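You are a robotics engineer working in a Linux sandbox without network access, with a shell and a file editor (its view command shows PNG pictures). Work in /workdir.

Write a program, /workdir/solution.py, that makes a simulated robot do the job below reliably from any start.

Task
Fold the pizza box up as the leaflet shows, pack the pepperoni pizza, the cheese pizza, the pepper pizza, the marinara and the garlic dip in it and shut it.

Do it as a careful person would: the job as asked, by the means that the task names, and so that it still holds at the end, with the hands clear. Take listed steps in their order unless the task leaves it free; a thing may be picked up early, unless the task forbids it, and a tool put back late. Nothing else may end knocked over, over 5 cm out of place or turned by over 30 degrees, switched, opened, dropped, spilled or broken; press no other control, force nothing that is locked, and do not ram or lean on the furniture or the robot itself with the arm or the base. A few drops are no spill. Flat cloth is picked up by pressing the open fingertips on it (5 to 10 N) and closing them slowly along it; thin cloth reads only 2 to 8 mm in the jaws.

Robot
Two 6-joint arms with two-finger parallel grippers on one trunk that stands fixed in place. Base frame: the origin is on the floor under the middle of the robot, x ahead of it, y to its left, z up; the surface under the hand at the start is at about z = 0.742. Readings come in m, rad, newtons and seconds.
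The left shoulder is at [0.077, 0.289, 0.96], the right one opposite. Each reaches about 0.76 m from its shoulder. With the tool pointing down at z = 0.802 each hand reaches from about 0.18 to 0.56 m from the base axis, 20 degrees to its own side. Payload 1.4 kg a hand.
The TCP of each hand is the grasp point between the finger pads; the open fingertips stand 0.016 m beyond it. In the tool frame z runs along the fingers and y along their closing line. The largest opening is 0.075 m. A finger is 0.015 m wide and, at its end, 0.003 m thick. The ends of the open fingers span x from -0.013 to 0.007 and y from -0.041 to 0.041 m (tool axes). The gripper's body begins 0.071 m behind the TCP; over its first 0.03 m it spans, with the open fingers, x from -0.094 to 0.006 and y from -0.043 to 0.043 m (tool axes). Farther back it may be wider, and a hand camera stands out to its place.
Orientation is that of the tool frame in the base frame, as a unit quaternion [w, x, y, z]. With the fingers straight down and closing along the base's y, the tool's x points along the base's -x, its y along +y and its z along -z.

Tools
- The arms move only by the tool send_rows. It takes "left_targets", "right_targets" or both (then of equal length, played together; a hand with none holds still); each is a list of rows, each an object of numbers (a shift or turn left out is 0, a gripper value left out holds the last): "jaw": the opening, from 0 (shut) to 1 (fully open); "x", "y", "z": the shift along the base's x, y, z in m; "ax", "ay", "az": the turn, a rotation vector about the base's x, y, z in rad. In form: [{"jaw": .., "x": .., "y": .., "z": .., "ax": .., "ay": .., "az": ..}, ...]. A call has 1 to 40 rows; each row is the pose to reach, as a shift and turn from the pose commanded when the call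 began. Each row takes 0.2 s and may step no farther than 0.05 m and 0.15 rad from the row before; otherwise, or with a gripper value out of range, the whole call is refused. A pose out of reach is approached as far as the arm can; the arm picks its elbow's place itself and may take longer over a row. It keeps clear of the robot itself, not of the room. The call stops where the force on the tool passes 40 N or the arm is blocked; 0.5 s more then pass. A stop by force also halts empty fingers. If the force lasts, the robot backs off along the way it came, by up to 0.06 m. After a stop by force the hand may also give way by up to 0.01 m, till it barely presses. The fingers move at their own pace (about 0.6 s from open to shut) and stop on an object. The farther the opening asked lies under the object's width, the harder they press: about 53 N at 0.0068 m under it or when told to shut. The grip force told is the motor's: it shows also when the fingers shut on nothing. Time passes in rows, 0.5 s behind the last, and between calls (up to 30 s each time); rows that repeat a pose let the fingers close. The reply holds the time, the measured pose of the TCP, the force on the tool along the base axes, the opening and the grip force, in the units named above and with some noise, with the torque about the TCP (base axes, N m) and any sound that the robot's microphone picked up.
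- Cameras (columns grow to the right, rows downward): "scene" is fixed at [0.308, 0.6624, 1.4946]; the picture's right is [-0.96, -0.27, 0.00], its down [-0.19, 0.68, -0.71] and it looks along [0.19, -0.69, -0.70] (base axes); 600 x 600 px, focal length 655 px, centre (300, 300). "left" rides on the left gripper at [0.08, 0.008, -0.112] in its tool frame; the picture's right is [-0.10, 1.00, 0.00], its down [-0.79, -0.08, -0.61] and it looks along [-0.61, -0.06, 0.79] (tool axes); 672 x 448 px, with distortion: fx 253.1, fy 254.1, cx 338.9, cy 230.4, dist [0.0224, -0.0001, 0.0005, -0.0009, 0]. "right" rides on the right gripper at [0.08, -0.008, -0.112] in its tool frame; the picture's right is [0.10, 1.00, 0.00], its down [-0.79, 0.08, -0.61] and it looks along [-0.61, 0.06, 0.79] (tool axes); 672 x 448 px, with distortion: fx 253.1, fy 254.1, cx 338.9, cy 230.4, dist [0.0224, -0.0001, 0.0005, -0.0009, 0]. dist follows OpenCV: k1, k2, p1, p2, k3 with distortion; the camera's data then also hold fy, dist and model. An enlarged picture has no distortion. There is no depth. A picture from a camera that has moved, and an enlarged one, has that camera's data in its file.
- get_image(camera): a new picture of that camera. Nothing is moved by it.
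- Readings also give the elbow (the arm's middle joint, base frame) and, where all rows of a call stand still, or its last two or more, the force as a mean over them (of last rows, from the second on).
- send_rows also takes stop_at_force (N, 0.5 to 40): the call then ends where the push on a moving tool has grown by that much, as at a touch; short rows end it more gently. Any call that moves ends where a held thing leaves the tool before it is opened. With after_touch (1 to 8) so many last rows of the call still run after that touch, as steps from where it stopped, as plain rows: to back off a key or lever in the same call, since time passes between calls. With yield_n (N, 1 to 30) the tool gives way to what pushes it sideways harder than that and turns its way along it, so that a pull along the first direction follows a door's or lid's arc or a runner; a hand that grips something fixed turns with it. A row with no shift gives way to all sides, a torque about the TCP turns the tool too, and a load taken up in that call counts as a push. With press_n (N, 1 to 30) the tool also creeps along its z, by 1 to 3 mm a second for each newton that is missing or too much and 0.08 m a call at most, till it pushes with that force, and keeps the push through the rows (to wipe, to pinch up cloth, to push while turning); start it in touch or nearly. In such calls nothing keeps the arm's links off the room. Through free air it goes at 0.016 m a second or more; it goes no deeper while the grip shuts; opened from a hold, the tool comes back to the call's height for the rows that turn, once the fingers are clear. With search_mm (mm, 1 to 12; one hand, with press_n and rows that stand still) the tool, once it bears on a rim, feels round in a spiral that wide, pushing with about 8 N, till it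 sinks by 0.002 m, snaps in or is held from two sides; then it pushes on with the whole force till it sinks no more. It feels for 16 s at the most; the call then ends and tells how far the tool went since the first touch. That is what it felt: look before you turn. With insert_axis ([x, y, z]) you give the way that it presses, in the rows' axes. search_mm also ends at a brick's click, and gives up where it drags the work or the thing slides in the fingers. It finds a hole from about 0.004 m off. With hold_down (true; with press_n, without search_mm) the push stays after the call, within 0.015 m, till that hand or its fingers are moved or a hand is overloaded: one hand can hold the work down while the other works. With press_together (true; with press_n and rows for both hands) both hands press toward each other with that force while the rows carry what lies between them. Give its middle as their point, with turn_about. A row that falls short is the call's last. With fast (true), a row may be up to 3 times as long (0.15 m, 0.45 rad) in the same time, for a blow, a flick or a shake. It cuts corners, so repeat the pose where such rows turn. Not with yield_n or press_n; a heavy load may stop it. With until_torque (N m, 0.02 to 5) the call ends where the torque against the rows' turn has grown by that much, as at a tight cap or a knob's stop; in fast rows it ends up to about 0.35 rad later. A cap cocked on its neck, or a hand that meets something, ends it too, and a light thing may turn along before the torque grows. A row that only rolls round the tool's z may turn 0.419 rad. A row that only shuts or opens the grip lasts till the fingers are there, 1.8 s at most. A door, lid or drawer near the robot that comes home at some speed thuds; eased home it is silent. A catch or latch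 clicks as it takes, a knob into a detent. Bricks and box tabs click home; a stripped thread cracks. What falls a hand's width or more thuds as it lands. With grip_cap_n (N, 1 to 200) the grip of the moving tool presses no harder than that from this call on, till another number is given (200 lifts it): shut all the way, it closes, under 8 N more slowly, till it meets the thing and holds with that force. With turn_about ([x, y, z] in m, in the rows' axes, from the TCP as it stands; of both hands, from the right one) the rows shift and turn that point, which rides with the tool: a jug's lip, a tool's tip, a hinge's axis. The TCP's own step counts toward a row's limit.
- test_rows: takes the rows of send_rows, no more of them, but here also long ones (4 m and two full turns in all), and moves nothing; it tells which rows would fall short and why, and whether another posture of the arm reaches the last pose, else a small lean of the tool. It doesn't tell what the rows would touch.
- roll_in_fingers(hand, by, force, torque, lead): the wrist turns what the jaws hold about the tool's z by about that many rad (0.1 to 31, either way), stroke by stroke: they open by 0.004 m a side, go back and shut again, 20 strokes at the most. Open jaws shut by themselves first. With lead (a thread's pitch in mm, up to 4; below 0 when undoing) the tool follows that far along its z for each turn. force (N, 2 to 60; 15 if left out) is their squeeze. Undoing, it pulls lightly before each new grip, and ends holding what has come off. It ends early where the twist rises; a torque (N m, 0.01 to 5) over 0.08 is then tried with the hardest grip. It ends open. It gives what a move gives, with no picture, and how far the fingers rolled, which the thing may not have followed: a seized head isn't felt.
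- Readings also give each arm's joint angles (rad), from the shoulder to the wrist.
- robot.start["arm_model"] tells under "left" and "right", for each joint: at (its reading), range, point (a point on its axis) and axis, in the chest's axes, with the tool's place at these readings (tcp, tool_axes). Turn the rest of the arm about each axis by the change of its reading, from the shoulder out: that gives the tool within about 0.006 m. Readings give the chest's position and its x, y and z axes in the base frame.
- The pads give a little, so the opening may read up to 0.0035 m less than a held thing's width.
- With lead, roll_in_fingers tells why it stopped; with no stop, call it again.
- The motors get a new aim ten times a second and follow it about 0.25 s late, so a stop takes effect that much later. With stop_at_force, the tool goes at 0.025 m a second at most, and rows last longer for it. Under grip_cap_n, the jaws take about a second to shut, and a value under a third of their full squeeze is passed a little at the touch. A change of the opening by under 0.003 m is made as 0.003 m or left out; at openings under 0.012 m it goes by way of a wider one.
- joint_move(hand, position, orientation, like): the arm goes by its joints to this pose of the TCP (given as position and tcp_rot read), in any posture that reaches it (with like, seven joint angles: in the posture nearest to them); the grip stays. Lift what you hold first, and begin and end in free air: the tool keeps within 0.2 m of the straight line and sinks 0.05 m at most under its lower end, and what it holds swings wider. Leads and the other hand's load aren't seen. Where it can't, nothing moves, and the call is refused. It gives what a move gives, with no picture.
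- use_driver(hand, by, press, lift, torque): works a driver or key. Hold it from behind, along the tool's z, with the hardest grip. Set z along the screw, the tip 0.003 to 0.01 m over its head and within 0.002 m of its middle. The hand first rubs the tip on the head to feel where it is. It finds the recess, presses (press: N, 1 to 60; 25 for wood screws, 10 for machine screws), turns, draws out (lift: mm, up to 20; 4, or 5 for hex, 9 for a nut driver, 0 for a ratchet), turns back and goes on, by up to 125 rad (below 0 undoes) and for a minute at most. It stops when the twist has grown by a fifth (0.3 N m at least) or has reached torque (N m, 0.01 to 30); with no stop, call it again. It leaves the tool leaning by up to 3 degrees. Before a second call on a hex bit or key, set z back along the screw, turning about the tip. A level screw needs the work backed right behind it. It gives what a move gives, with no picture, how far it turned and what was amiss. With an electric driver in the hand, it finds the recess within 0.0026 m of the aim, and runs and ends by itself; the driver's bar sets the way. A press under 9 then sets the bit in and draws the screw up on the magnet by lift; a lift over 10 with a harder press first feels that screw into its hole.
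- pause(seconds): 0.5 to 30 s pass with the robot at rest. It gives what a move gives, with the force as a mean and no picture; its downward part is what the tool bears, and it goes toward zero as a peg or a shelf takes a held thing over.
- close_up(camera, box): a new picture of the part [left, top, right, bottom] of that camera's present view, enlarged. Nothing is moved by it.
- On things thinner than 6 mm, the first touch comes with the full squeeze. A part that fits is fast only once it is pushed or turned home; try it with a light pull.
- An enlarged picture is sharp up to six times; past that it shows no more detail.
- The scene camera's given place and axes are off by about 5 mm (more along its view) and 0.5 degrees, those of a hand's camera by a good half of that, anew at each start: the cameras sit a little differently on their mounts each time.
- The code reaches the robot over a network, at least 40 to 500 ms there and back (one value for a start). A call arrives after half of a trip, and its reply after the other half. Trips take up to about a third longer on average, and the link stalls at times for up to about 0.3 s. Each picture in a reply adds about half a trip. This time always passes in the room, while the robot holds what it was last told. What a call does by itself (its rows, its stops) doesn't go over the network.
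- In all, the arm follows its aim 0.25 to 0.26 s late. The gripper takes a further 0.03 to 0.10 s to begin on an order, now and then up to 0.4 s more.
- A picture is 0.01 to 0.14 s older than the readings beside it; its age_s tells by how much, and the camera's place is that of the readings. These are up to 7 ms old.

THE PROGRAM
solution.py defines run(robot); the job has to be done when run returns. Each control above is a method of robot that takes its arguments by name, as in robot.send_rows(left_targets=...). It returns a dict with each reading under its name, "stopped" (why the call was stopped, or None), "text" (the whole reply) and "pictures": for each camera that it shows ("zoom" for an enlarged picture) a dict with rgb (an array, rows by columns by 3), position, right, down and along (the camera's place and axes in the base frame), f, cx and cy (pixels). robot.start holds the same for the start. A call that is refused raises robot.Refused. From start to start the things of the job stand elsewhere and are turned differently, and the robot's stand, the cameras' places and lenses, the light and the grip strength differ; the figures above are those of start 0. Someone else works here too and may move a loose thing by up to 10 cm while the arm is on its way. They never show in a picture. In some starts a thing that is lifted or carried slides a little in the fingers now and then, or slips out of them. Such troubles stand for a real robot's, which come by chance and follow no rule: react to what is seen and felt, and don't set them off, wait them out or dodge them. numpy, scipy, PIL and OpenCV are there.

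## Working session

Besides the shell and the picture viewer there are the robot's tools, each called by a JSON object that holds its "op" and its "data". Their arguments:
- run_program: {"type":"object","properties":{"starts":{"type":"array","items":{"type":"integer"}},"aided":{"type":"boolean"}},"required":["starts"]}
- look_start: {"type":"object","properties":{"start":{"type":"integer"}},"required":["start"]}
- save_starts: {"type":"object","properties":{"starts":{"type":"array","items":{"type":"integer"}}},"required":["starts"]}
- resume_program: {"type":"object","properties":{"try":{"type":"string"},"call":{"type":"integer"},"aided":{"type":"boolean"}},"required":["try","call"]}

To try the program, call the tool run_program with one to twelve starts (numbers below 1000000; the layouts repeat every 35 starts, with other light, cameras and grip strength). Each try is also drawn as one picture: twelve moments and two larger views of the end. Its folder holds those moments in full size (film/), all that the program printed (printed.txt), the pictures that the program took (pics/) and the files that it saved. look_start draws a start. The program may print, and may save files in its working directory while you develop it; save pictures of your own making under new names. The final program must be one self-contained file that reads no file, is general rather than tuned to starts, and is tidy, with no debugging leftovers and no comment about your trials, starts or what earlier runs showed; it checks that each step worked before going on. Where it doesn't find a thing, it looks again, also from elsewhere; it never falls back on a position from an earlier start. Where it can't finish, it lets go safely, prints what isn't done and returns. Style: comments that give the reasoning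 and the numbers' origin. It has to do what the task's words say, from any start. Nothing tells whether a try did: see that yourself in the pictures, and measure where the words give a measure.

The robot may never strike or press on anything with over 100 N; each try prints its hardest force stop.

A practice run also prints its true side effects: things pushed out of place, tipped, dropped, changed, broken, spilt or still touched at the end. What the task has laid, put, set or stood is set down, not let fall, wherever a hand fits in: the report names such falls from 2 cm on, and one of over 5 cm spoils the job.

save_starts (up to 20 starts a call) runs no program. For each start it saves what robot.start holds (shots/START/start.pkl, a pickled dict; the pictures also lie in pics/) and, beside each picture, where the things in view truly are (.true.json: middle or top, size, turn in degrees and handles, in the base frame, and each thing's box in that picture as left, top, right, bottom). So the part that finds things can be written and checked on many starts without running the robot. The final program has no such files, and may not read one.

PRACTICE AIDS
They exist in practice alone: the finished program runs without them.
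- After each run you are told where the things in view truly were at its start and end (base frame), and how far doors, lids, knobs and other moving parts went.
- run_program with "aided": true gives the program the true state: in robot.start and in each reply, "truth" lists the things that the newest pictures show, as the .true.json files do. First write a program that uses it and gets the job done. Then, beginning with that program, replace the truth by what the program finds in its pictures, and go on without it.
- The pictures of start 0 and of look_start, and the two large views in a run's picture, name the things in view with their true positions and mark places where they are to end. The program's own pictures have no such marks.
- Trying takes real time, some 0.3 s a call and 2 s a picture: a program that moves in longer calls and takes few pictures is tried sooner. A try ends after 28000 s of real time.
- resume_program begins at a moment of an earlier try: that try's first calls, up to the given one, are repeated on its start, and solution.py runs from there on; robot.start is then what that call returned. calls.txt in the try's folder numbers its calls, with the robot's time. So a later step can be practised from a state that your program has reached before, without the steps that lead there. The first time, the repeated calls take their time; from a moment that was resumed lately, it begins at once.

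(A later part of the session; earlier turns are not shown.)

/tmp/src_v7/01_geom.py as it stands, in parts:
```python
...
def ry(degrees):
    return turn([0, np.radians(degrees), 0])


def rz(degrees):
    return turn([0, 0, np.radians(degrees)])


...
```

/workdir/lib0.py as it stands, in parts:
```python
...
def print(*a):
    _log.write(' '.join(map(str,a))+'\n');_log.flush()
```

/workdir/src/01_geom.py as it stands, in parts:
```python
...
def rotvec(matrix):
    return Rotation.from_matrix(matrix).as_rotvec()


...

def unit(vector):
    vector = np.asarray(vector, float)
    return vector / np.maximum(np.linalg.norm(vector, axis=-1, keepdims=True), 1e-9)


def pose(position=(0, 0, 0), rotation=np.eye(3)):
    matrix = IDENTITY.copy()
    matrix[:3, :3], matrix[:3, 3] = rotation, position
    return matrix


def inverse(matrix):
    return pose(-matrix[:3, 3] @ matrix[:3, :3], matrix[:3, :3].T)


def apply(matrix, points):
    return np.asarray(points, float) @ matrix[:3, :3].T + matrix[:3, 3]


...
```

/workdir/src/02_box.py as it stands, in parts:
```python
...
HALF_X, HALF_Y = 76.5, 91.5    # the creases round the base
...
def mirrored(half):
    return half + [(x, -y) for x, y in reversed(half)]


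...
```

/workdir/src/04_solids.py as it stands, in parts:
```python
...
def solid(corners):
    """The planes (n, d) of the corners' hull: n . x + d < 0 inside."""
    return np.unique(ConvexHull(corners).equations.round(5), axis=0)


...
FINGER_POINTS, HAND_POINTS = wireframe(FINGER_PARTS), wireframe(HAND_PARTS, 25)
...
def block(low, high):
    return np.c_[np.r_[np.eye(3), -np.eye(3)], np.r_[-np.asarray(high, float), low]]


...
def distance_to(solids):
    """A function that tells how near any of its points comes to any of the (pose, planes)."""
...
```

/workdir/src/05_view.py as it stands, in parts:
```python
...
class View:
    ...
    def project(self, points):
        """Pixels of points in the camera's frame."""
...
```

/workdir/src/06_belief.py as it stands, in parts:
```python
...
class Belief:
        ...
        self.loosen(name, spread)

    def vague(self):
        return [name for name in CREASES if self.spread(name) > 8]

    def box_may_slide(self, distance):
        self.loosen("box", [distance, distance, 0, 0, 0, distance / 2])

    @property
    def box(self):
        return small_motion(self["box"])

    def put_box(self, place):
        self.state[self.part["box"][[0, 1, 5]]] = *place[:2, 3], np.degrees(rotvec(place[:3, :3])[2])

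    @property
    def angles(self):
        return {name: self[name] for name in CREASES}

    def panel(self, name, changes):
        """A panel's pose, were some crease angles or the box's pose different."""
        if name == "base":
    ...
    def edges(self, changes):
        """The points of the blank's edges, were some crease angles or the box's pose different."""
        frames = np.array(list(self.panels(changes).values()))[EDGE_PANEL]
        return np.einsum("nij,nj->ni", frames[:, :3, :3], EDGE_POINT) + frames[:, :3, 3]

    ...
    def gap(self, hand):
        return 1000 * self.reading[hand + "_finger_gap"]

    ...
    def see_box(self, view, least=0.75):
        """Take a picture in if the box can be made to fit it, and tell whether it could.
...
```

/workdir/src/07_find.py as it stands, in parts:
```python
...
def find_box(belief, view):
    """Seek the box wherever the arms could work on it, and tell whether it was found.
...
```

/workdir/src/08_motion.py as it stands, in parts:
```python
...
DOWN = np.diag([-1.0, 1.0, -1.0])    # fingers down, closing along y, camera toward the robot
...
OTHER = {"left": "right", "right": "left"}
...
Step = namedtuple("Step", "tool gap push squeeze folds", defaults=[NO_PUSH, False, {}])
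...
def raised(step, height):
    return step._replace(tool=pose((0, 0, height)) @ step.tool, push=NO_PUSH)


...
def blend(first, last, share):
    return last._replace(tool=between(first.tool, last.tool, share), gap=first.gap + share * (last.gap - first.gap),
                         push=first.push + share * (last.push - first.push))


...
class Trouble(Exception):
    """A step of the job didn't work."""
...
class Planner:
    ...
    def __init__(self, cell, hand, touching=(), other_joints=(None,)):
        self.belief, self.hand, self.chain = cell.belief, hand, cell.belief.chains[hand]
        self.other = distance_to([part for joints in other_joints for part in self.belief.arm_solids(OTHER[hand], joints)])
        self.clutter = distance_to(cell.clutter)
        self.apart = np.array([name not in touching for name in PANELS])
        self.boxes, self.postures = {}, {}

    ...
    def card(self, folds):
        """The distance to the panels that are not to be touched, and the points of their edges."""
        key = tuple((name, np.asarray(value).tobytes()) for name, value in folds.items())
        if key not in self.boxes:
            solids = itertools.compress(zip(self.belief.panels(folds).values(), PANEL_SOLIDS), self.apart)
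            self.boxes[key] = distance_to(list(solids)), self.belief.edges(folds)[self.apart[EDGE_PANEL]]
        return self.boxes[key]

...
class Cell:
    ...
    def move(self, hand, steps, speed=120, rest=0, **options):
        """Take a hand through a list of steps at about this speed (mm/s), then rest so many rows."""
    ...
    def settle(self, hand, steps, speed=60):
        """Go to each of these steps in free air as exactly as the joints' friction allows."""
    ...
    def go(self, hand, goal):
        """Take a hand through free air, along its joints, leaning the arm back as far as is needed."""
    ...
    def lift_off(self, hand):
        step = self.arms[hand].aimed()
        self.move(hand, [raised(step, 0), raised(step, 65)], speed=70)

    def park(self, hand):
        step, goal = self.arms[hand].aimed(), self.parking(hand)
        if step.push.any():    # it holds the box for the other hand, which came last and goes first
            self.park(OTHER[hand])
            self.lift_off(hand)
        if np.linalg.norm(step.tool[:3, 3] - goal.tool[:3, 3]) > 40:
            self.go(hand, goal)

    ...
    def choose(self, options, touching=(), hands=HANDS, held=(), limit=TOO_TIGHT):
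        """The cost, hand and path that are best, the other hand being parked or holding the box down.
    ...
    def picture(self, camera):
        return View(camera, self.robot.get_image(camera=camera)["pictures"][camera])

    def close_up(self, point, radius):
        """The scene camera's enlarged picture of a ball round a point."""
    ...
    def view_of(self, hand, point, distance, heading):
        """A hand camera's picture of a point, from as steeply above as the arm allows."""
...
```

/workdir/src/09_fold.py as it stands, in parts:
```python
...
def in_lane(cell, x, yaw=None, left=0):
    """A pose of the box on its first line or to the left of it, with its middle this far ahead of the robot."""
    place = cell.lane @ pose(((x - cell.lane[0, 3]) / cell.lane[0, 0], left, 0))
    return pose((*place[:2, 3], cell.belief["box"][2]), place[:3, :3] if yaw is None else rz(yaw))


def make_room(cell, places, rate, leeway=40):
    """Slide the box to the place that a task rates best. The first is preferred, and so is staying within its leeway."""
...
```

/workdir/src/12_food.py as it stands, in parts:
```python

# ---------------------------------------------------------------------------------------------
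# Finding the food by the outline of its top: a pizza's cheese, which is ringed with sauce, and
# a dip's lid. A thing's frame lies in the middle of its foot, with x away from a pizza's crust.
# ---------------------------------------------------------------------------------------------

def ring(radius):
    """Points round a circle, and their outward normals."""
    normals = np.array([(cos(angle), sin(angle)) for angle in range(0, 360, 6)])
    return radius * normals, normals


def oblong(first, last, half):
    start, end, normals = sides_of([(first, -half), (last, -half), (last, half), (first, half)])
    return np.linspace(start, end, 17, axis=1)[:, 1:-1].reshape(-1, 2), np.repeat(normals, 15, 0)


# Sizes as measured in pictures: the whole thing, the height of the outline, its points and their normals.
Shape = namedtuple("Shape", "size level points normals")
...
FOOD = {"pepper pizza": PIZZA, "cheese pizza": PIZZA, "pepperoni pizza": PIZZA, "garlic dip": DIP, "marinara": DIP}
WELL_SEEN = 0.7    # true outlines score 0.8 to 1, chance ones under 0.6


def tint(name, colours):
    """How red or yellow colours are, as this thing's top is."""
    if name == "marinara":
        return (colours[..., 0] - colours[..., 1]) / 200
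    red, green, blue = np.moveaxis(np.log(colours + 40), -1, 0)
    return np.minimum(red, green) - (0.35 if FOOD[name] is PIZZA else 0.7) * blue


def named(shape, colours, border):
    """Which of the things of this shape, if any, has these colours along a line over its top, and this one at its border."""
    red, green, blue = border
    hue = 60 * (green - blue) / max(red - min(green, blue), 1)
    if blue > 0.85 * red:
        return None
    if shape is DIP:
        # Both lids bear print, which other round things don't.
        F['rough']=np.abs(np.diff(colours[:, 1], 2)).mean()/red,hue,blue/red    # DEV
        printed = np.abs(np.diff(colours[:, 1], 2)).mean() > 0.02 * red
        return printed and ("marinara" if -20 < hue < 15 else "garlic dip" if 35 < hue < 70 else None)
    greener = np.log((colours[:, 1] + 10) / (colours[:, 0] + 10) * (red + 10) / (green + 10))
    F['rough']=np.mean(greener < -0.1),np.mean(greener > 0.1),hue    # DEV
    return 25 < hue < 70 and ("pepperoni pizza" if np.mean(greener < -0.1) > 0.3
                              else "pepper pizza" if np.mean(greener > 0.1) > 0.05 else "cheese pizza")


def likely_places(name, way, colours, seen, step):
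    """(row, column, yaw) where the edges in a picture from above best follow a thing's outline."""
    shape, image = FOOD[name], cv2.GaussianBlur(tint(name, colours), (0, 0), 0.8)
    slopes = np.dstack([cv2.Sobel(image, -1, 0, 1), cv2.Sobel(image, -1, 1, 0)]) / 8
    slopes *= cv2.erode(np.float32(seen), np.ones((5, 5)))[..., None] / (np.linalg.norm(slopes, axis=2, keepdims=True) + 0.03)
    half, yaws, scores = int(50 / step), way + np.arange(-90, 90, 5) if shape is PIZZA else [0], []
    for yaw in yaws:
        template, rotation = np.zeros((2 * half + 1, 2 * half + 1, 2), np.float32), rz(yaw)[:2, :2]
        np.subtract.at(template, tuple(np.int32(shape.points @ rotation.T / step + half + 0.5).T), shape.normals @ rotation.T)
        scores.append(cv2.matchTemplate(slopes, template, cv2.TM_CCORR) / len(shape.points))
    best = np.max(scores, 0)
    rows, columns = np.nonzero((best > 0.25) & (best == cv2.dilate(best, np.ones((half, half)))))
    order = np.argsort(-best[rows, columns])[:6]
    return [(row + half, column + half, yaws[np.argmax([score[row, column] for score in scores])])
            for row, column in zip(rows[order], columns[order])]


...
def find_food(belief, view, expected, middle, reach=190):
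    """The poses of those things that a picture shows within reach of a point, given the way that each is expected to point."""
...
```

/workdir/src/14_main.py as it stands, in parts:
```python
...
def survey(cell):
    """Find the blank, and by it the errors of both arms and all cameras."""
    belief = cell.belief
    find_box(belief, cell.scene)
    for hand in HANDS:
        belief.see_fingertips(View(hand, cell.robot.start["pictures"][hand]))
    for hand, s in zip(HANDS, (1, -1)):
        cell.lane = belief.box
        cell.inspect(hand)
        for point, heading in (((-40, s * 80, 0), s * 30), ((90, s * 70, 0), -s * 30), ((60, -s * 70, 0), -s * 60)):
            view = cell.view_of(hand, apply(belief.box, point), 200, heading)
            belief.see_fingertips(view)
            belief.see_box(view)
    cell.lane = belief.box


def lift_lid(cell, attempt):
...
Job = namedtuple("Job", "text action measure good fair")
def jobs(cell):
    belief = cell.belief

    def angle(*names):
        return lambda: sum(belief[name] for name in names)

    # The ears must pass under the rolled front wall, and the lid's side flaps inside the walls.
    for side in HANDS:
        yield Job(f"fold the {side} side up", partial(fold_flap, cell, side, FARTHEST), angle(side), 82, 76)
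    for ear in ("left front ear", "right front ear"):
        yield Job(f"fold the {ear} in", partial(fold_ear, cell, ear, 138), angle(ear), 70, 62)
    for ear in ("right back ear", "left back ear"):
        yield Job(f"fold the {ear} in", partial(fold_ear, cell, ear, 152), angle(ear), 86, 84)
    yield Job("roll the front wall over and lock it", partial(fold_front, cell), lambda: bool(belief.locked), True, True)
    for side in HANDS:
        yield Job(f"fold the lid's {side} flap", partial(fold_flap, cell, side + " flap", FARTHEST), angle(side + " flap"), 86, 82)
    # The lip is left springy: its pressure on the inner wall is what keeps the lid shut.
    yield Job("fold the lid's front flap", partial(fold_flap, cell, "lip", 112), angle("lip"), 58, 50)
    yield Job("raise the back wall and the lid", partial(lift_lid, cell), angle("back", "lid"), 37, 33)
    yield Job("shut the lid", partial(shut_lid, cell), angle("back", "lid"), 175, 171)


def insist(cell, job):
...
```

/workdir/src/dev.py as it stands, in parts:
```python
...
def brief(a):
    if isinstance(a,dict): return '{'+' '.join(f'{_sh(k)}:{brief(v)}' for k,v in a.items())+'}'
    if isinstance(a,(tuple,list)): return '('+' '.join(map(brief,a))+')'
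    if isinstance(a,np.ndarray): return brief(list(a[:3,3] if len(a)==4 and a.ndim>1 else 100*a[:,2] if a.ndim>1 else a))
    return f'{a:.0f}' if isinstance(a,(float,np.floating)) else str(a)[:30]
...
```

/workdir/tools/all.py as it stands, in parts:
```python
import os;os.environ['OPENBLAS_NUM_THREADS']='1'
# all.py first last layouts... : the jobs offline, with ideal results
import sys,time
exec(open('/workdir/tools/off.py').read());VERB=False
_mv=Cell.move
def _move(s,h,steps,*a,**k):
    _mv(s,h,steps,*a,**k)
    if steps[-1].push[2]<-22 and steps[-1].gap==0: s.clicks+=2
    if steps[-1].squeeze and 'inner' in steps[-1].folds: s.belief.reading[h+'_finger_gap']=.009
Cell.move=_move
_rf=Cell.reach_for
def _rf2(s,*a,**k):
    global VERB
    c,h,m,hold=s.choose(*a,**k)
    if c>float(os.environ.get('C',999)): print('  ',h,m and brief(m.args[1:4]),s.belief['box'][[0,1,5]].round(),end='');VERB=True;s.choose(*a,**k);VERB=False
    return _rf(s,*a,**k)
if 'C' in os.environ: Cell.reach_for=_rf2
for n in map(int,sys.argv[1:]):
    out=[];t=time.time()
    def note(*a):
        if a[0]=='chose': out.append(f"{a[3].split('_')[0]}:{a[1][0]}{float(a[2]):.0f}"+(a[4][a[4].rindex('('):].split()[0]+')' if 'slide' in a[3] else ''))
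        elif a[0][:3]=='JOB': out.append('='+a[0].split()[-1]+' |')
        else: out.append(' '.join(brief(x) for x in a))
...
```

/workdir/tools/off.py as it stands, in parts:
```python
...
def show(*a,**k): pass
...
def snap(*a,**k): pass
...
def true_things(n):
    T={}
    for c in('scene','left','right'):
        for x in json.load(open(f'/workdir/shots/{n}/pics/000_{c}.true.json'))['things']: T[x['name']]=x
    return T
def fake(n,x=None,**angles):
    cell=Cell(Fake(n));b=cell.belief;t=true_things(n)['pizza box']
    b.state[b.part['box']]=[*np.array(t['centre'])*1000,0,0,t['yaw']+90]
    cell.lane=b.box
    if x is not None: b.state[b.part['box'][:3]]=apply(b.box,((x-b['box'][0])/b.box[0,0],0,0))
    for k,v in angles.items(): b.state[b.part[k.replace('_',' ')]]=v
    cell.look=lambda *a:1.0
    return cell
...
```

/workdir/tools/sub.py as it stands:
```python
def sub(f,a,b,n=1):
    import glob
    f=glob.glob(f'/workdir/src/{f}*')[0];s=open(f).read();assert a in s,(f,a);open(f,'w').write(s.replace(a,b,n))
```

```bash
cd /workdir && cp -r src old/src_v11a && cat > /tmp/e.py <<'E'
exec(open('/workdir/tools/sub.py').read())
import re
s=open('src/12_food.py').read()
s=''.join(l for l in s.splitlines(True) if "F['rough']" not in l)
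open('src/12_food.py','w').write(s)
sub('12','''        printed = np.abs(np.diff(colours[:, 1], 2)).mean() > 0.02 * red
        return printed and ("marinara" if -20 < hue < 15 else "garlic dip" if 35 < hue < 70 else None)
''','''        rough = np.abs(np.diff(colours[:, 1], 2)).mean() / red
        return "marinara" if -20 < hue < 15 and rough > 0.026 else "garlic dip" if 35 < hue < 70 and rough > 0.013 else None
''')
sub('12','if shape is PIZZA else [0], []','if shape is PIZZA else [way], []')
sub('12','''# Sizes as measured in pictures: the whole thing, the height of the outline, its points and their normals.
Shape = namedtuple("Shape", "size level points normals")
PIZZA = Shape(np.array([86.0, 42, 19]), 16.0, *oblong(-32.5, 41.5, 19.4))
DIP = Shape(np.array([45.0, 45, 21]), 21.0, *ring(22.2))
''','''def prism(points, height):
    return np.array([(x, y, z) for x, y in points for z in (0, height)])


# As measured in pictures: the whole thing's corners, the height of the outline, its points and their normals.
Shape = namedtuple("Shape", "corners level points normals")
PIZZA = Shape(prism(mirrored([(-43, 21), (43, 21)]), 19), 16.0, *oblong(-32.5, 41.5, 19.4))
DIP = Shape(prism(ring(22.5)[0][::5], 21), 21.0, *ring(22.2))
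''')
open('src/12_food.py','a').write('''

def note_food(cell, view, middle, reach=190):
    """Take in the food that a picture shows round a point, and give its names."""
    # Till a crust has been made out, it is taken to lie away from the box.
    ways = {name: yaw_of(cell.food[name]) if name in cell.food else -90 for name in FOOD}
    found = find_food(cell.belief, view, ways, middle, reach)
    for name, place in found.items():
        cell.put_food(name, place)
    return set(found)


def look_for(cell, name):
    """Look where a thing last was, then over the whole table, then closely at one part of it after another."""
    last = [cell.food[name][:3, 3]] if name in cell.food else []
    spots = last + [apply(cell.lane, (x, y, 0)) for y in (250, 120, 380, 0) for x in (-20, 120, 260)]
    for number, spot in enumerate(spots):
        cell.park("right")
        with contextlib.suppress(Trouble):
            view = cell.view_of("left", spot + (0, 0, 20), 240, (0, -60, 60)[number % 3])
            cell.belief.see_box(view)
            if name in note_food(cell, view, spot):
                return
        if number < 3 and name in note_food(cell, cell.close_up(spot, 330), spot, 330):
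            return
    raise Trouble(f"the {name} isn't to be found")


def survey_food(cell):
    """Find all the food. Tall things such as the leaflet may stand anywhere beyond what has been found so far."""
    for name in FOOD:
        if name not in cell.food:
            look_for(cell, name)
        x, y, _ = np.max([place[:3, 3] for place in cell.food.values()], 0)
        table = cell.belief["box"][2]
        cell.tall_things = [(pose((x + 65, y, table), ry(20)), block((0, -150, -20), (300, 400, 350))),
                            (pose((x, y + 70, table)), block((-600, 0, -20), (100, 400, 80)))]
''')
sub('01','''def unit(vector):''','''def yaw_of(matrix):
    return math.degrees(math.atan2(matrix[1, 0], matrix[0, 0]))


def unit(vector):''')
sub('06','np.degrees(rotvec(place[:3, :3])[2])','yaw_of(place)')
sub('08','''        self.clutter = distance_to(cell.clutter)
''','''        self.clutter = distance_to(cell.clutter(any(name in FOOD for name in touching)))
        self.food = [(place, solid(FOOD[name].corners)) for name, place in cell.food.items() if name not in touching]
''')
sub('08','"""The distance to the panels that are not to be touched, and the points of their edges."""','"""The distance to the panels and the food that are not to be touched, and the points of the panels\' edges."""')
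sub('08','distance_to(list(solids)), self','distance_to([*solids, *self.food]), self')
sub('08','''
    @property
    def clutter(self):
        """Beside the lane lie other things, none taller than the box's walls."""
        return [(self.lane, block((-300, y, -50), (500, y + 500, height))) for y, height in ((165, 30), (-655, 50))]
''','''        self.tall_things = []
        self.loose, self.packed = {}, {}    # poses of the food: on the table, and in the box's frame

    def clutter(self, among_food):
        """Beside the lane lie other things, none taller than the box's walls."""
        sides = ((165, -5 if among_food else 30), (-655, 50))
        return [(self.lane, block((-300, y, -50), (500, y + 500, height))) for y, height in sides] + self.tall_things

    @property
    def food(self):
        return {**self.loose, **{name: self.belief.box @ place for name, place in self.packed.items()}}

    def put_food(self, name, place):
        inside = inverse(self.belief.box) @ place
        self.loose[name] = place
        self.packed.pop(name, None)
        if np.all(np.abs(inside[:3, 3]) < (HALF_X, HALF_Y, 30)):
            self.packed[name] = inside
''')
open('src/13_pack.py','w').write('''

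# ---------------------------------------------------------------------------------------------
# Packing. The pizzas lie side by side against the back ears and the dips in front of them, which
# leaves a few millimetres along the walls for the lid's flaps.
# ---------------------------------------------------------------------------------------------

GENTLE = 4.0       # N of grip; soft food dents from 7 N on
CARRIED = 66.0     # the foot of a thing clears the walls at this height
# The way of each thing's foot into its place. It comes down where there is room and is then
# moved up to its neighbour, so that the arm's errors of 2 or 3 mm don't add up.
WAYS_IN = {"pepperoni pizza": [(14, -42, 6), (31, -52, 4)],
           "cheese pizza": [(14, 5, 6), (31, -4, 4)],
           "pepper pizza": [(14, 48, 6), (31, 48, 4)],
           "marinara": [(-33, -40, 28), (-46, -40, 26), (-46, -40, 6), (-35, -40, 4)],
           "garlic dip": [(-33, 40, 28), (-46, 40, 26), (-46, 40, 6), (-35, 40, 4)]}


def food_hold(twist, slant):
    """The tool's pose in a thing's frame: the middle of the pads' lowest part over its middle, the tips 3 mm up."""
    tool = pose((0, 0, 0), rz(twist) @ ry(-slant) @ DOWN) @ pose((4, 0, -6))
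    return pose((0, 0, 3 - apply(tool, FINGER_POINTS)[:, 2].min())) @ tool


def breadth(name):
    return np.ptp(FOOD[name].corners[:, 1])


def put_path(belief, name, hold):
    """From over the box into a thing's place, and away. The camera is to be over the front wall."""
    way, turned = WAYS_IN[name], rz(-yaw_of(hold @ pose((0, 0, 0), rz(90))) + 90)
    steps = [Step(belief.box @ pose(point, turned) @ hold, breadth(name), squeeze=True)
             for point in [(*way[0][:2], CARRIED), *way, (*way[-1][:2], -1)]]
    free = steps[-1]._replace(gap=breadth(name) + 5, squeeze=False)
    return steps[:1], steps[1:], [free, raised(free, 25), free._replace(tool=steps[0].tool)]


def pack_path(cell, name, twist, slant, askew):
    """Where the hand comes askew to a pizza, the jaws turn it as they close."""
    belief, hold = cell.belief, food_hold(twist, slant)
    held = Step(cell.food[name] @ pose((0, 0, 0), rz(askew)) @ hold, breadth(name), squeeze=True)
    around = Step(held.tool, breadth(name) + (8 if name in cell.packed else 20 + abs(askew) / 3))
    over, down, leave = put_path(belief, name, hold)
    lifted = raised(held, belief["box"][2] + CARRIED - cell.food[name][2, 3])
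    carry = [blend(lifted, over[0], share) for share in (0, 0.25, 0.5, 0.75, 1)]
    return [raised(around, 60), raised(around, 26)], [around, held], carry, down, leave


def pack_options(cell, name):
    turns = itertools.product((0, 180), (0, -12, 12, -25, 25)) if FOOD[name] is PIZZA else itertools.product(range(0, 360, 20), [0])
    return [(abs(askew) / 2 + abs(slant - 15) / 8, partial(pack_path, cell, name, twist, slant, askew))
            for (twist, askew), slant in itertools.product(turns, (-8, 0, 8, 15, 25, 35, 43, 50))]


def reach_for_food(cell, name):
    """Go to just over a thing and look, till it is seen to lie where the hand went."""
    for _ in range(5):
        place = cell.food[name]
        cost, hand, make, _ = cell.choose(pack_options(cell, name), (name, "base"))
        if make is None:
            raise Trouble(f"no arm can get at the {name}")
        note('chose',hand,f'{cost:.1f}',make.func.__name__,brief(make.args[2:]),None)    # DEV
        cell.park(OTHER[hand])
        cell.go(hand, make()[0][0])
        cell.settle(hand, make()[0][1:])
        if name not in note_food(cell, cell.picture(hand), place[:3, 3]):
            cell.lift_off(hand)
            look_for(cell, name)
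        elif np.abs(apply(cell.food[name], FOOD[name].corners) - apply(place, FOOD[name].corners)).max() < 10:
            return hand, make
        else:
            cell.lift_off(hand)
    raise Trouble(f"the {name} doesn't stay in its place")


def check_held(cell, hand, name):
    if not -9 < cell.belief.gap(hand) - breadth(name) < 5:
        raise Trouble(f"the {name} isn't in the {hand} hand")


def aim_at_box(cell, hand, name, hold):
    """From over the box, see where it stands and how a thing sits in the jaws. Gives the tool's pose on that thing."""
    belief = cell.belief
    for _ in range(4):
        check_held(cell, hand, name)
        view, before = cell.picture(hand), belief["box"][:2]
        belief.box_may_slide(3)
        seen = belief.see_box(view, 0.6) or find_box(belief, view) or find_box(belief, cell.picture("scene"))
        score, place = fit_food(belief, view, name, belief.tool(hand) @ inverse(hold))
        note('  in hand',f'{score:.2f}',(inverse(belief.tool(hand)@inverse(hold))@place)[:3,3],seen)    # DEV
        if score > WELL_SEEN:
            hold = pose((inverse(place) @ belief.tool(hand) @ inverse(hold))[:3, 3] * (1, 0, 1)) @ hold
        if seen and np.linalg.norm(belief["box"][:2] - before) < 8:
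            return hold
        cell.move(hand, [raised(put_path(belief, name, hold)[0][0], 0 if seen else 50)])
    raise Trouble("the box isn't to be found")


def pack(cell, name, attempt):
    belief = cell.belief
    look_for(cell, name)
    places = [in_lane(cell, x, yaw, left) for x in (370, 330, 410, 450) for yaw, left in ((-20, 15), (0, 0), (-35, 25))]
    make_room(cell, places, partial(cell.choose, pack_options(cell, name), (name, "base")), 200)
    hand, make = reach_for_food(cell, name)
    _, (around, held), carry, *_ = make()
    cell.settle(hand, [raised(around, 24)])
    cell.move(hand, [around], speed=50, rest=1)
    show(cell,hand,'around')    # DEV
    cell.move(hand, [held], rest=8, grip_cap_n=GENTLE)
    show(cell,hand,'held');snap(cell,cam=hand)    # DEV
    check_held(cell, hand, name)
    cell.move(hand, carry, speed=80, rest=1)
    try:
        hold = aim_at_box(cell, hand, name, food_hold(*make.args[2:4]))
    except Trouble:
        if belief.gap(hand) > 20:    # still held: take it back
            cell.move(hand, carry[::-1] + [held], speed=80)
        raise
    over, down, leave = put_path(belief, name, hold)
    cell.settle(hand, over)
    cell.move(hand, down, speed=40, rest=2)
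    show(cell,hand,'down')    # DEV
    cell.move(hand, leave[:1], rest=4)
    cell.move(hand, leave[1:], speed=50)
    cell.put_food(name, down[-1].tool @ inverse(hold))
    belief.box_may_slide(4)
    look_for(cell, name)


def room_round(cell, name):
    """The least room between a thing and the walls, less what the lid's flaps take."""
    if name not in cell.packed:
        return -np.inf
    x, y, z = apply(cell.packed[name], FOOD[name].corners).T
    return min(x.min() + 64, HALF_X + 2 - x.max(), 83 - np.abs(y).max(), 32 - z.max())
''')
sub('14','''    yield Job("shut the lid"''','''    for name in WAYS_IN:
        yield Job(f"pack the {name}", partial(pack, cell, name), partial(room_round, cell, name), -2, -10)
    yield Job("shut the lid"''')
sub('14','''            belief.see_box(view)
    cell.lane = belief.box
''','''            belief.see_box(view)
    cell.lane = belief.box
    survey_food(cell)
''')
open('tools/pk.py','w').write('''import os;os.environ['OPENBLAS_NUM_THREADS']='1'
# pk.py layouts... : packing offline
import sys,time
exec(open('/workdir/tools/off.py').read());VERB=False
from multiprocessing import Pool
FOLDED=dict(left=90,right=90,left_front_ear=90,right_front_ear=90,left_back_ear=89,right_back_ear=89,front=90,top=86,inner=94,left_flap=92,right_flap=92,lip=67,back=41)
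def one(n):
    global note,VERB
    out=[];t=time.time()
    def note(*a):
        if a[0]=='chose': out.append(f"{a[3].split('_')[0]}:{a[1][0]}{float(a[2]):.0f}"+(a[4] if 'pack' in a[3] else ''))
        elif a[0][:3]=='JOB': out.append(f"@{c.belief['box'][0]:.0f},{c.belief['box'][5]:.0f}="+a[0].split()[-1]+' |')
        elif a[0]=='TROUBLE': raise Trouble(a[2])
    c=fake(n,x=340,**FOLDED);c.belief.covariance*=.01;with_food(c,n)
    try:
        for j in jobs(c):
            if 'pack' in j.text: insist(c,j)
    except Trouble as e:
        out.append(f'FAIL {e}');VERB=True;nm=j.text[9:];c.choose(pack_options(c,nm),(nm,'base'),['left']);VERB=False
    print(n,' '.join(out),f'{time.time()-t:.0f}s',flush=True)
if __name__=='__main__': Pool(2).map(one,list(map(int,sys.argv[1:])),1)
''')
open('tools/off.py','a').write('''
def with_food(c,n):
    for k,t in true_things(n).items():
        if k in FOOD: c.put_food(k,pose(np.array(t['centre'])*1000-(0,0,t['size'][2]*500),rz(t['yaw'])))
    survey_food(c)
def note_food(*a): return set(FOOD)
def fit_food(b,v,n,g): return 0,g
def check_held(*a): pass
''')
E
python3 /tmp/e.py; cat tools/load.py; python3 tools/pk.py 0 2 5 7 8 12 17 19
```

```text
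import glob,pickle,os,sys,time
exec(''.join(open(f).read() for f in sorted(glob.glob('/workdir/src/[0-9]*.py'))))
np.set_printoptions(precision=1,suppress=True,linewidth=200)
note=print
def recs(d):
    f=open(d+'/rec.pkl','rb');R=[]
    while True:
        try: R.append(pickle.load(f))
        except EOFError: return R
def newest(): return max(glob.glob('/workdir/runs/*'),key=os.path.getmtime)
0 slide:r1 pack:l68(0 35 25) @373,-35=4 | pack:r37(180 35 0) @373,-35=4 | pack:r8(180 15 0) @373,-35=5 | pack:r1(40 8 0) @373,-35=7 | pack:r1(60 8 0) @373,-35=6 | 4s
2 slide:r1 pack:l45(0 25 12) @329,-35=4 | pack:l29(0 25 0) @329,-35=4 | pack:r8(180 15 0) @329,-35=4 | pack:r6(40 -8 0) @329,-35=7 | pack:l1(0 8 0) @329,-35=6 | 5s
Trouble when trying to pack the pepperoni pizza: no arm can get at the pepperoni pizza
  no: left (pepperoni pizza 0 50 25) room 10(J3@0) trunk 19@8 other 43@8 card -6@6 clutter -47@2 /15
  no: left (pepperoni pizza 0 43 25) room 4(J3@0) trunk 21@8 other 53@8 card -5@12 clutter -42@2 /15
  no: left (pepperoni pizza 0 50 12) room -10(J3@0) trunk 19@8 other 43@8 card -6@12 clutter -47@2 /15
5 FAIL no arm can get at the pepperoni pizza 1s
Trouble when trying to pack the pepperoni pizza: no arm can get at the pepperoni pizza
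  no: left (pepperoni pizza 0 50 25) room -2(J3@0) trunk -1@8 other 61@10 card -6@12 clutter -44@2 /15
  no: left (pepperoni pizza 0 43 25) room -10(J3@0) trunk 2@8 other 60@10 card -5@12 clutter -33@2 /15
  no: left (pepperoni pizza 0 50 12) room -14(J3@0) trunk -1@8 other 61@10 card -6@12 clutter -44@2 /15
7 FAIL no arm can get at the pepperoni pizza 1s
8 pack:r51(180 35 -12) @340,-10=4 | pack:r29(180 25 0) @340,-10=4 | pack:r7(180 8 0) @340,-10=4 | pack:r3(40 0 0) @340,-10=7 | pack:r1(40 8 0) @340,-10=7 | 6s
12 pack:l41(0 15 12) @340,-7=4 | pack:l27(0 15 0) @340,-7=4 | pack:l7(0 8 0) @340,-7=4 | pack:l3(0 0 0) @340,-7=6 | pack:l2(0 8 0) @340,-7=7 | 6s
Trouble when trying to pack the pepperoni pizza: no arm can get at the pepperoni pizza
  no: left (pepperoni pizza 0 50 25) room 13(J3@0) trunk 12@8 other 90@10 card -6@12 clutter -47@2 /15
  no: left (pepperoni pizza 0 43 25) room 8(J3@0) trunk 14@8 other 95@8 card -5@12 clutter -39@2 /15
  no: left (pepperoni pizza 0 35 25) room -6(J3@0) trunk 21@8 other 96@8 card -1@11 clutter -23@2 /15
17 FAIL no arm can get at the pepperoni pizza 1s
19 slide:l1 pack:l26(0 15 0) @368,-20=4 | pack:l27(0 15 0) @368,-20=5 | pack:l7(0 8 0) @368,-20=4 | pack:l1(0 8 0) @368,-20=6 | pack:l1(0 8 0) @368,-20=6 | 6s
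```

```bash
cd /workdir && cat > /tmp/e.py <<'E'
exec(open('/workdir/tools/sub.py').read())
sub('08','''        self.food = [(place, solid(FOOD[name].corners)) for name, place in cell.food.items() if name not in touching]
''','''        self.things = cell.tall_things + [(place, solid(FOOD[name].corners)) for name, place in cell.food.items() if name not in touching]
''')
sub('08','*self.food]','*self.things]')
sub('08','the panels and the food that','the panels and other things that')
sub('08',' for y, height in sides] + self.tall_things',' for y, height in sides]')
sub('08','''        self.loose[name] = place
        self.packed.pop(name, None)
        if np.all(np.abs(inside[:3, 3]) < (HALF_X, HALF_Y, 30)):
            self.packed[name] = inside
''','''        if np.all(np.abs(inside[:3, 3]) < (HALF_X, HALF_Y, 30)):
            self.packed[name] = inside
        else:
            self.loose[name] = place
            self.packed.pop(name, None)
''')
sub('08',"# poses of the food: on the table, and in the box's frame","# where food last lay outside the box, and where it lies in the box's frame")
sub('12','(100, 400, 80)','(100, 400, 70)')
s=open('src/13_pack.py').read()
s=s.replace('{"pepperoni pizza": [(14, -42','{"pepper pizza": [(14, -42').replace('"pepper pizza": [(14, 48','"pepperoni pizza": [(14, 48')
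a=s.index('def food_hold');b=s.index('def reach_for_food')
s=s[:a]+'''def food_hold(slant):
    """The tool's pose on a thing: the middle of the pads' lowest part over its middle, the tips 3 mm above its foot."""
    tool = pose((0, 0, 0), ry(-slant) @ DOWN) @ pose((4, 0, -6))
    return pose((0, 0, 3 - apply(tool, FINGER_POINTS)[:, 2].min())) @ tool


def breadth(name):
    return np.ptp(FOOD[name].corners[:, 1])


def put_path(name, hold, frame, way):
    """From the carrying height along a way of a thing's foot, down, and away."""
    steps = [Step(frame @ pose(point) @ hold, breadth(name), squeeze=True)
             for point in [(*way[0][:2], CARRIED), *way, (*way[-1][:2], -1)]]
    free = Step(steps[-1].tool, breadth(name) + 5)
    return steps[:1], steps[1:], [free, raised(free, CARRIED)]


def pack_path(cell, name, twist, slant, askew, spot):
    """Take a thing into the box, or else to a nearer spot. Where the hand comes askew, the jaws turn the thing."""
    place, hold = cell.food[name] @ pose((0, 0, 0), rz(twist + askew)), food_hold(slant)
    held = Step(place @ hold, breadth(name), squeeze=True)
    around = Step(held.tool, breadth(name) + (8 if name in cell.packed else 20 + abs(askew) / 3))
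    goal = (cell.belief.box, WAYS_IN[name]) if spot is None else (pose(spot, place[:3, :3]), [(0, 0, 6)] * 2)
    over, down, leave = put_path(name, hold, *goal)
    lifted = raised(held, over[0].tool[2, 3] - held.tool[2, 3])
    carry = [blend(lifted, over[0], share) for share in (0, 0.25, 0.5, 0.75, 1)]
    return [raised(around, 60), raised(around, 26)], [around, held], carry, down[:-2] if spot is None else down + leave


def pack_options(cell, name):
    """A pizza may lie so far off that it has to be set down on the way, where another one lay."""
    turns = list(itertools.product((0, 180), (0, -12, 12, -25, 25)) if FOOD[name] is PIZZA else itertools.product(range(0, 360, 20), [0]))
    spots = [None] + [place[:3, 3] for other, place in cell.loose.items() if other in cell.packed and place[0, 3] < cell.food[name][0, 3] - 40]
    return [(abs(askew) / 2 + abs(slant - 15) / 8 + 30 * (spot is not None), partial(pack_path, cell, name, twist, slant, askew, spot))
            for (twist, askew), slant, spot in itertools.product(turns, (-33, -25, -16, -8, 0, 8, 15, 25, 35), spots)]


'''+s[b:]
a=s.index('def aim_at_box');b=s.index('def room_round')
s=s[:a]+'''def aim_at_box(cell, hand, name, twist, slant):
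    """From over the box, see where it stands and how a thing sits in the jaws. Gives the tool's pose on that thing."""
    belief, hold = cell.belief, food_hold(slant)
    for _ in range(4):
        check_held(cell, hand, name)
        view, before = cell.picture(hand), belief["box"][:2]
        belief.box_may_slide(3)
        seen = belief.see_box(view, 0.6) or find_box(belief, view) or find_box(belief, cell.picture("scene"))
        foot = belief.tool(hand) @ inverse(hold)
        score, place = fit_food(belief, view, name, foot @ pose((0, 0, 0), rz(-twist)))
        note('  in hand',f'{score:.2f}',(inverse(foot)@place)[:3,3],seen)    # DEV
        if score > WELL_SEEN:
            hold = pose(-(inverse(foot) @ place)[:3, 3] * (1, 0, 1)) @ hold
        if seen and np.linalg.norm(belief["box"][:2] - before) < 8:
            return hold
        cell.move(hand, [raised(put_path(name, hold, belief.box, WAYS_IN[name])[0][0], 0 if seen else 50)])
    raise Trouble("the box isn't to be found")


def pack(cell, name, attempt):
    belief = cell.belief
    look_for(cell, name)
    places = [in_lane(cell, x, yaw, left) for x in (370, 330, 410) for yaw, left in ((-20, 15), (0, 0), (-35, 25))]
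    make_room(cell, places, partial(cell.choose, pack_options(cell, name), (name, "base")), 200)
    hand, make = reach_for_food(cell, name)
    (_, (around, held), carry, rest), (_, _, twist, slant, _, spot) = make(), make.args
    cell.settle(hand, [raised(around, 24)])
    cell.move(hand, [around], speed=50, rest=1)
    show(cell,hand,'around')    # DEV
    cell.move(hand, [held], rest=8, grip_cap_n=GENTLE)
    show(cell,hand,'held');snap(cell,cam=hand)    # DEV
    check_held(cell, hand, name)
    cell.move(hand, carry, speed=80, rest=1)
    hold, down, leave = food_hold(slant), rest[:-2], rest[-2:]
    if spot is None:
        try:
            hold = aim_at_box(cell, hand, name, twist, slant)
        except Trouble:
            if belief.gap(hand) > 20:    # still held: take it back
                cell.move(hand, carry[::-1] + [held], speed=80)
            raise
        over, down, leave = put_path(name, hold, belief.box, WAYS_IN[name])
        cell.settle(hand, over)
    check_held(cell, hand, name)
    cell.move(hand, down, speed=40, rest=2)
    show(cell,hand,'down')    # DEV
    cell.move(hand, leave[:1], rest=4)
    cell.move(hand, leave[1:], speed=50)
    cell.put_food(name, down[-1].tool @ inverse(hold) @ pose((0, 0, 0), rz(-twist)))
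    belief.box_may_slide(4)
    look_for(cell, name)


'''+s[b:]
open('src/13_pack.py','w').write(s)
E
python3 /tmp/e.py; python3 tools/pk.py 0 2 5 7 8 12 17 19 13 9 15 18
```

```text
Trouble when trying to pack the pepperoni pizza: no arm can get at the pepperoni pizza
  no: left (pepperoni pizza 0 35 25 None) room 6(J3@0) trunk 61@8 other 104@8 card -13@2 clutter 14@2 /10
  no: left (pepperoni pizza 0 35 25 (521 30 750)) room 6(J3@4) trunk 73@7 other 286@0 card -14@11 clutter 14@11 /14
  no: left (pepperoni pizza 0 35 25 (447 34 750)) room 6(J3@4) trunk 67@9 other 286@0 card -14@11 clutter 14@11 /14
0 pack:r0(180 15 0 None) @340,-6=4 | slide:r1 pack:r2(180 35 0 None) @372,-20=4 | FAIL no arm can get at the pepperoni pizza 3s
Trouble when trying to pack the pepperoni pizza: no arm can get at the pepperoni pizza
  no: left (pepperoni pizza 180 -25 25 (587 170 738)) room -7(J6@8) trunk 96@8 other 436@8 card -17@2 clutter 14@11 /14
  no: left (pepperoni pizza 180 -33 25 (587 170 738)) room -7(J6@8) trunk 92@8 other 451@8 card -23@2 clutter 14@11 /14
  no: left (pepperoni pizza 180 -33 25 (513 168 738)) room -7(J6@8) trunk 79@9 other 433@8 card -23@2 clutter 14@11 /14
5 slide:l1 pack:l0(0 15 0 None) @364,-35=4 | pack:l7(0 25 12 None) @364,-35=5 | FAIL no arm can get at the pepperoni pizza 3s
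12 pack:l0(0 15 0 None) @340,-7=4 | pack:l0(0 15 0 None) @340,-7=4 | pack:l6(0 25 0 None) @340,-7=4 | pack:l2(0 0 0 None) @340,-7=6 | pack:l2(0 0 0 None) @340,-7=7 | 1s
8 pack:r0(180 15 0 None) @340,-10=4 | pack:r1(180 25 0 None) @340,-10=4 | pack:l1(0 25 0 None) @340,-10=4 | pack:r2(40 0 0 None) @340,-10=7 | pack:r1(40 8 0 None) @340,-10=7 | 2s
19 pack:l0(0 15 0 None) @340,6=4 | pack:l0(0 15 0 None) @340,6=4 | pack:l0(0 15 0 None) @340,6=4 | pack:l2(0 0 0 None) @340,6=7 | pack:l2(0 0 0 None) @340,6=6 | 1s
Trouble when trying to pack the pepperoni pizza: no arm can get at the pepperoni pizza
  no: left (pepperoni pizza 180 -33 25 (570 162 750)) room -5(J6@8) trunk 81@8 other 438@8 card -22@11 clutter 14@11 /14
  no: left (pepperoni pizza 180 -25 25 (570 162 750)) room -5(J6@8) trunk 84@8 other 423@8 card -16@2 clutter 14@11 /14
  no: left (pepperoni pizza 180 -33 25 (496 161 750)) room -6(J6@8) trunk 81@6 other 426@8 card -22@11 clutter 14@11 /14
17 pack:l0(0 15 0 None) @340,4=4 | slide:l1 pack:l2(0 25 0 None) @369,-20=5 | FAIL no arm can get at the pepperoni pizza 3s
Trouble when trying to pack the pepperoni pizza: no arm can get at the pepperoni pizza
  no: left (pepperoni pizza 0 35 25 None) room -3(J3@0) trunk 26@8 other 168@8 card -13@2 clutter 14@2 /10
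  no: left (pepperoni pizza 0 35 25 (558 146 756)) room -4(J3@4) trunk 77@13 other 404@1 card -14@11 clutter 14@11 /14
  no: left (pepperoni pizza 0 35 25 (484 148 756)) room -4(J3@4) trunk 78@6 other 401@8 card -14@11 clutter 14@11 /14
13 pack:l1(0 25 0 None) @340,-10=4 | pack:l1(0 25 0 None) @340,-10=4 | FAIL no arm can get at the pepperoni pizza 3s
Trouble when trying to pack the pepperoni pizza: no arm can get at the pepperoni pizza
  no: left (pepperoni pizza 0 35 25 None) room 12(J3@0) trunk 23@8 other 181@8 card -13@2 clutter 14@2 /10
  no: left (pepperoni pizza 0 35 25 (547 163 752)) room 11(J3@4) trunk 81@9 other 416@8 card -14@11 clutter 14@11 /14
  no: left (pepperoni pizza 0 35 25 (474 156 752)) room 11(J3@4) trunk 76@11 other 399@8 card -14@11 clutter 14@11 /14
9 pack:l0(0 15 0 None) @340,-7=4 | pack:l0(0 15 0 None) @340,-7=4 | FAIL no arm can get at the pepperoni pizza 3s
Trouble when trying to pack the pepperoni pizza: no arm can get at the pepperoni pizza
  no: left (pepperoni pizza 0 35 25 None) room 13(J3@0) trunk 56@9 other 130@8 card -13@2 clutter 14@2 /10
  no: left (pepperoni pizza 0 35 25 (537 102 746)) room 12(J3@4) trunk 77@9 other 364@12 card -14@11 clutter 14@11 /14
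  no: left (pepperoni pizza 0 35 25 (463 94 746)) room 12(J3@4) trunk 71@11 other 356@12 card -14@11 clutter 14@11 /14
15 pack:r2(180 35 0 None) @340,3=4 | slide:r1 pack:l1(0 25 0 None) @369,-35=5 | FAIL no arm can get at the pepperoni pizza 3s
Trouble when trying to pack the pepperoni pizza: no arm can get at the pepperoni pizza
  no: left (pepperoni pizza 0 35 25 None) room 10(J3@0) trunk 54@8 other 110@8 card -13@2 clutter 14@2 /10
  no: left (pepperoni pizza 0 35 25 (520 42 752)) room 9(J3@4) trunk 72@7 other 301@1 card -14@11 clutter 14@11 /14
  no: left (pepperoni pizza 0 35 25 (446 43 752)) room 9(J3@4) trunk 67@11 other 301@1 card -14@11 clutter 14@11 /14
18 pack:r0(180 15 0 None) @340,-3=4 | slide:r1 pack:l1(0 25 0 None) @331,-35=4 | FAIL no arm can get at the pepperoni pizza 3smultiprocessing.pool.RemoteTraceback: 
"""
Traceback (most recent call last):
  File "/workdir/tools/pk.py", line 17, in one
    if 'pack' in j.text: insist(c,j)
                         ~~~~~~^^^^^
  File "<string>", line 2238, in insist
  File "<string>", line 2171, in pack
  File "<string>", line 2025, in look_for
  File "<string>", line 1255, in close_up
AttributeError: 'Fake' object has no attribute 'close_up'
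"""

The above exception was the direct cause of the following exception:

Traceback (most recent call last):
  File "/workdir/tools/pk.py", line 21, in <module>
    if __name__=='__main__': Pool(2).map(one,list(map(int,sys.argv[1:])),1)
                             ~~~~~~~~~~~^^^^^^^^^^^^^^^^^^^^^^^^^^^^^^^^^^^
AttributeError: 'Fake' object has no attribute 'close_up'
```

```bash
cd /workdir && cat > /tmp/a.py <<'E'
exec(open('/workdir/tools/off.py').read())
tiles=[]
for n in range(20):
    c=fake(n);T=true_things(n);p=np.array(T['pepperoni pizza']['centre'])*1000;v=c.scene
    X,Y=np.meshgrid(np.arange(-240,140,1.2),np.arange(260,-60,-1.2))
    px=v.project(apply(inverse(v.stated),np.stack([X+p[0],Y+p[1],X*0+p[2]],-1))).astype(np.float32)
    im=cv2.remap(v.rgb,px,None,cv2.INTER_CUBIC)[...,::-1].copy()
    for g in (-200,-100,0,100): cv2.line(im,(int((g+240)/1.2),0),(int((g+240)/1.2),400),(255,0,0),1)
    for g in (0,100,200): cv2.line(im,(0,int((260-g)/1.2)),(400,int((260-g)/1.2)),(255,0,0),1)
    cv2.putText(im,f'{n} r{np.hypot(p[0]-60,p[1]-300):.0f}',(5,20),0,.6,(255,255,255),2);tiles.append(im)
cv2.imwrite('v/m.png',np.vstack([np.hstack(tiles[i:i+5]) for i in range(0,20,5)]))
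E
python3 /tmp/a.py
```

```text
(no output)
```

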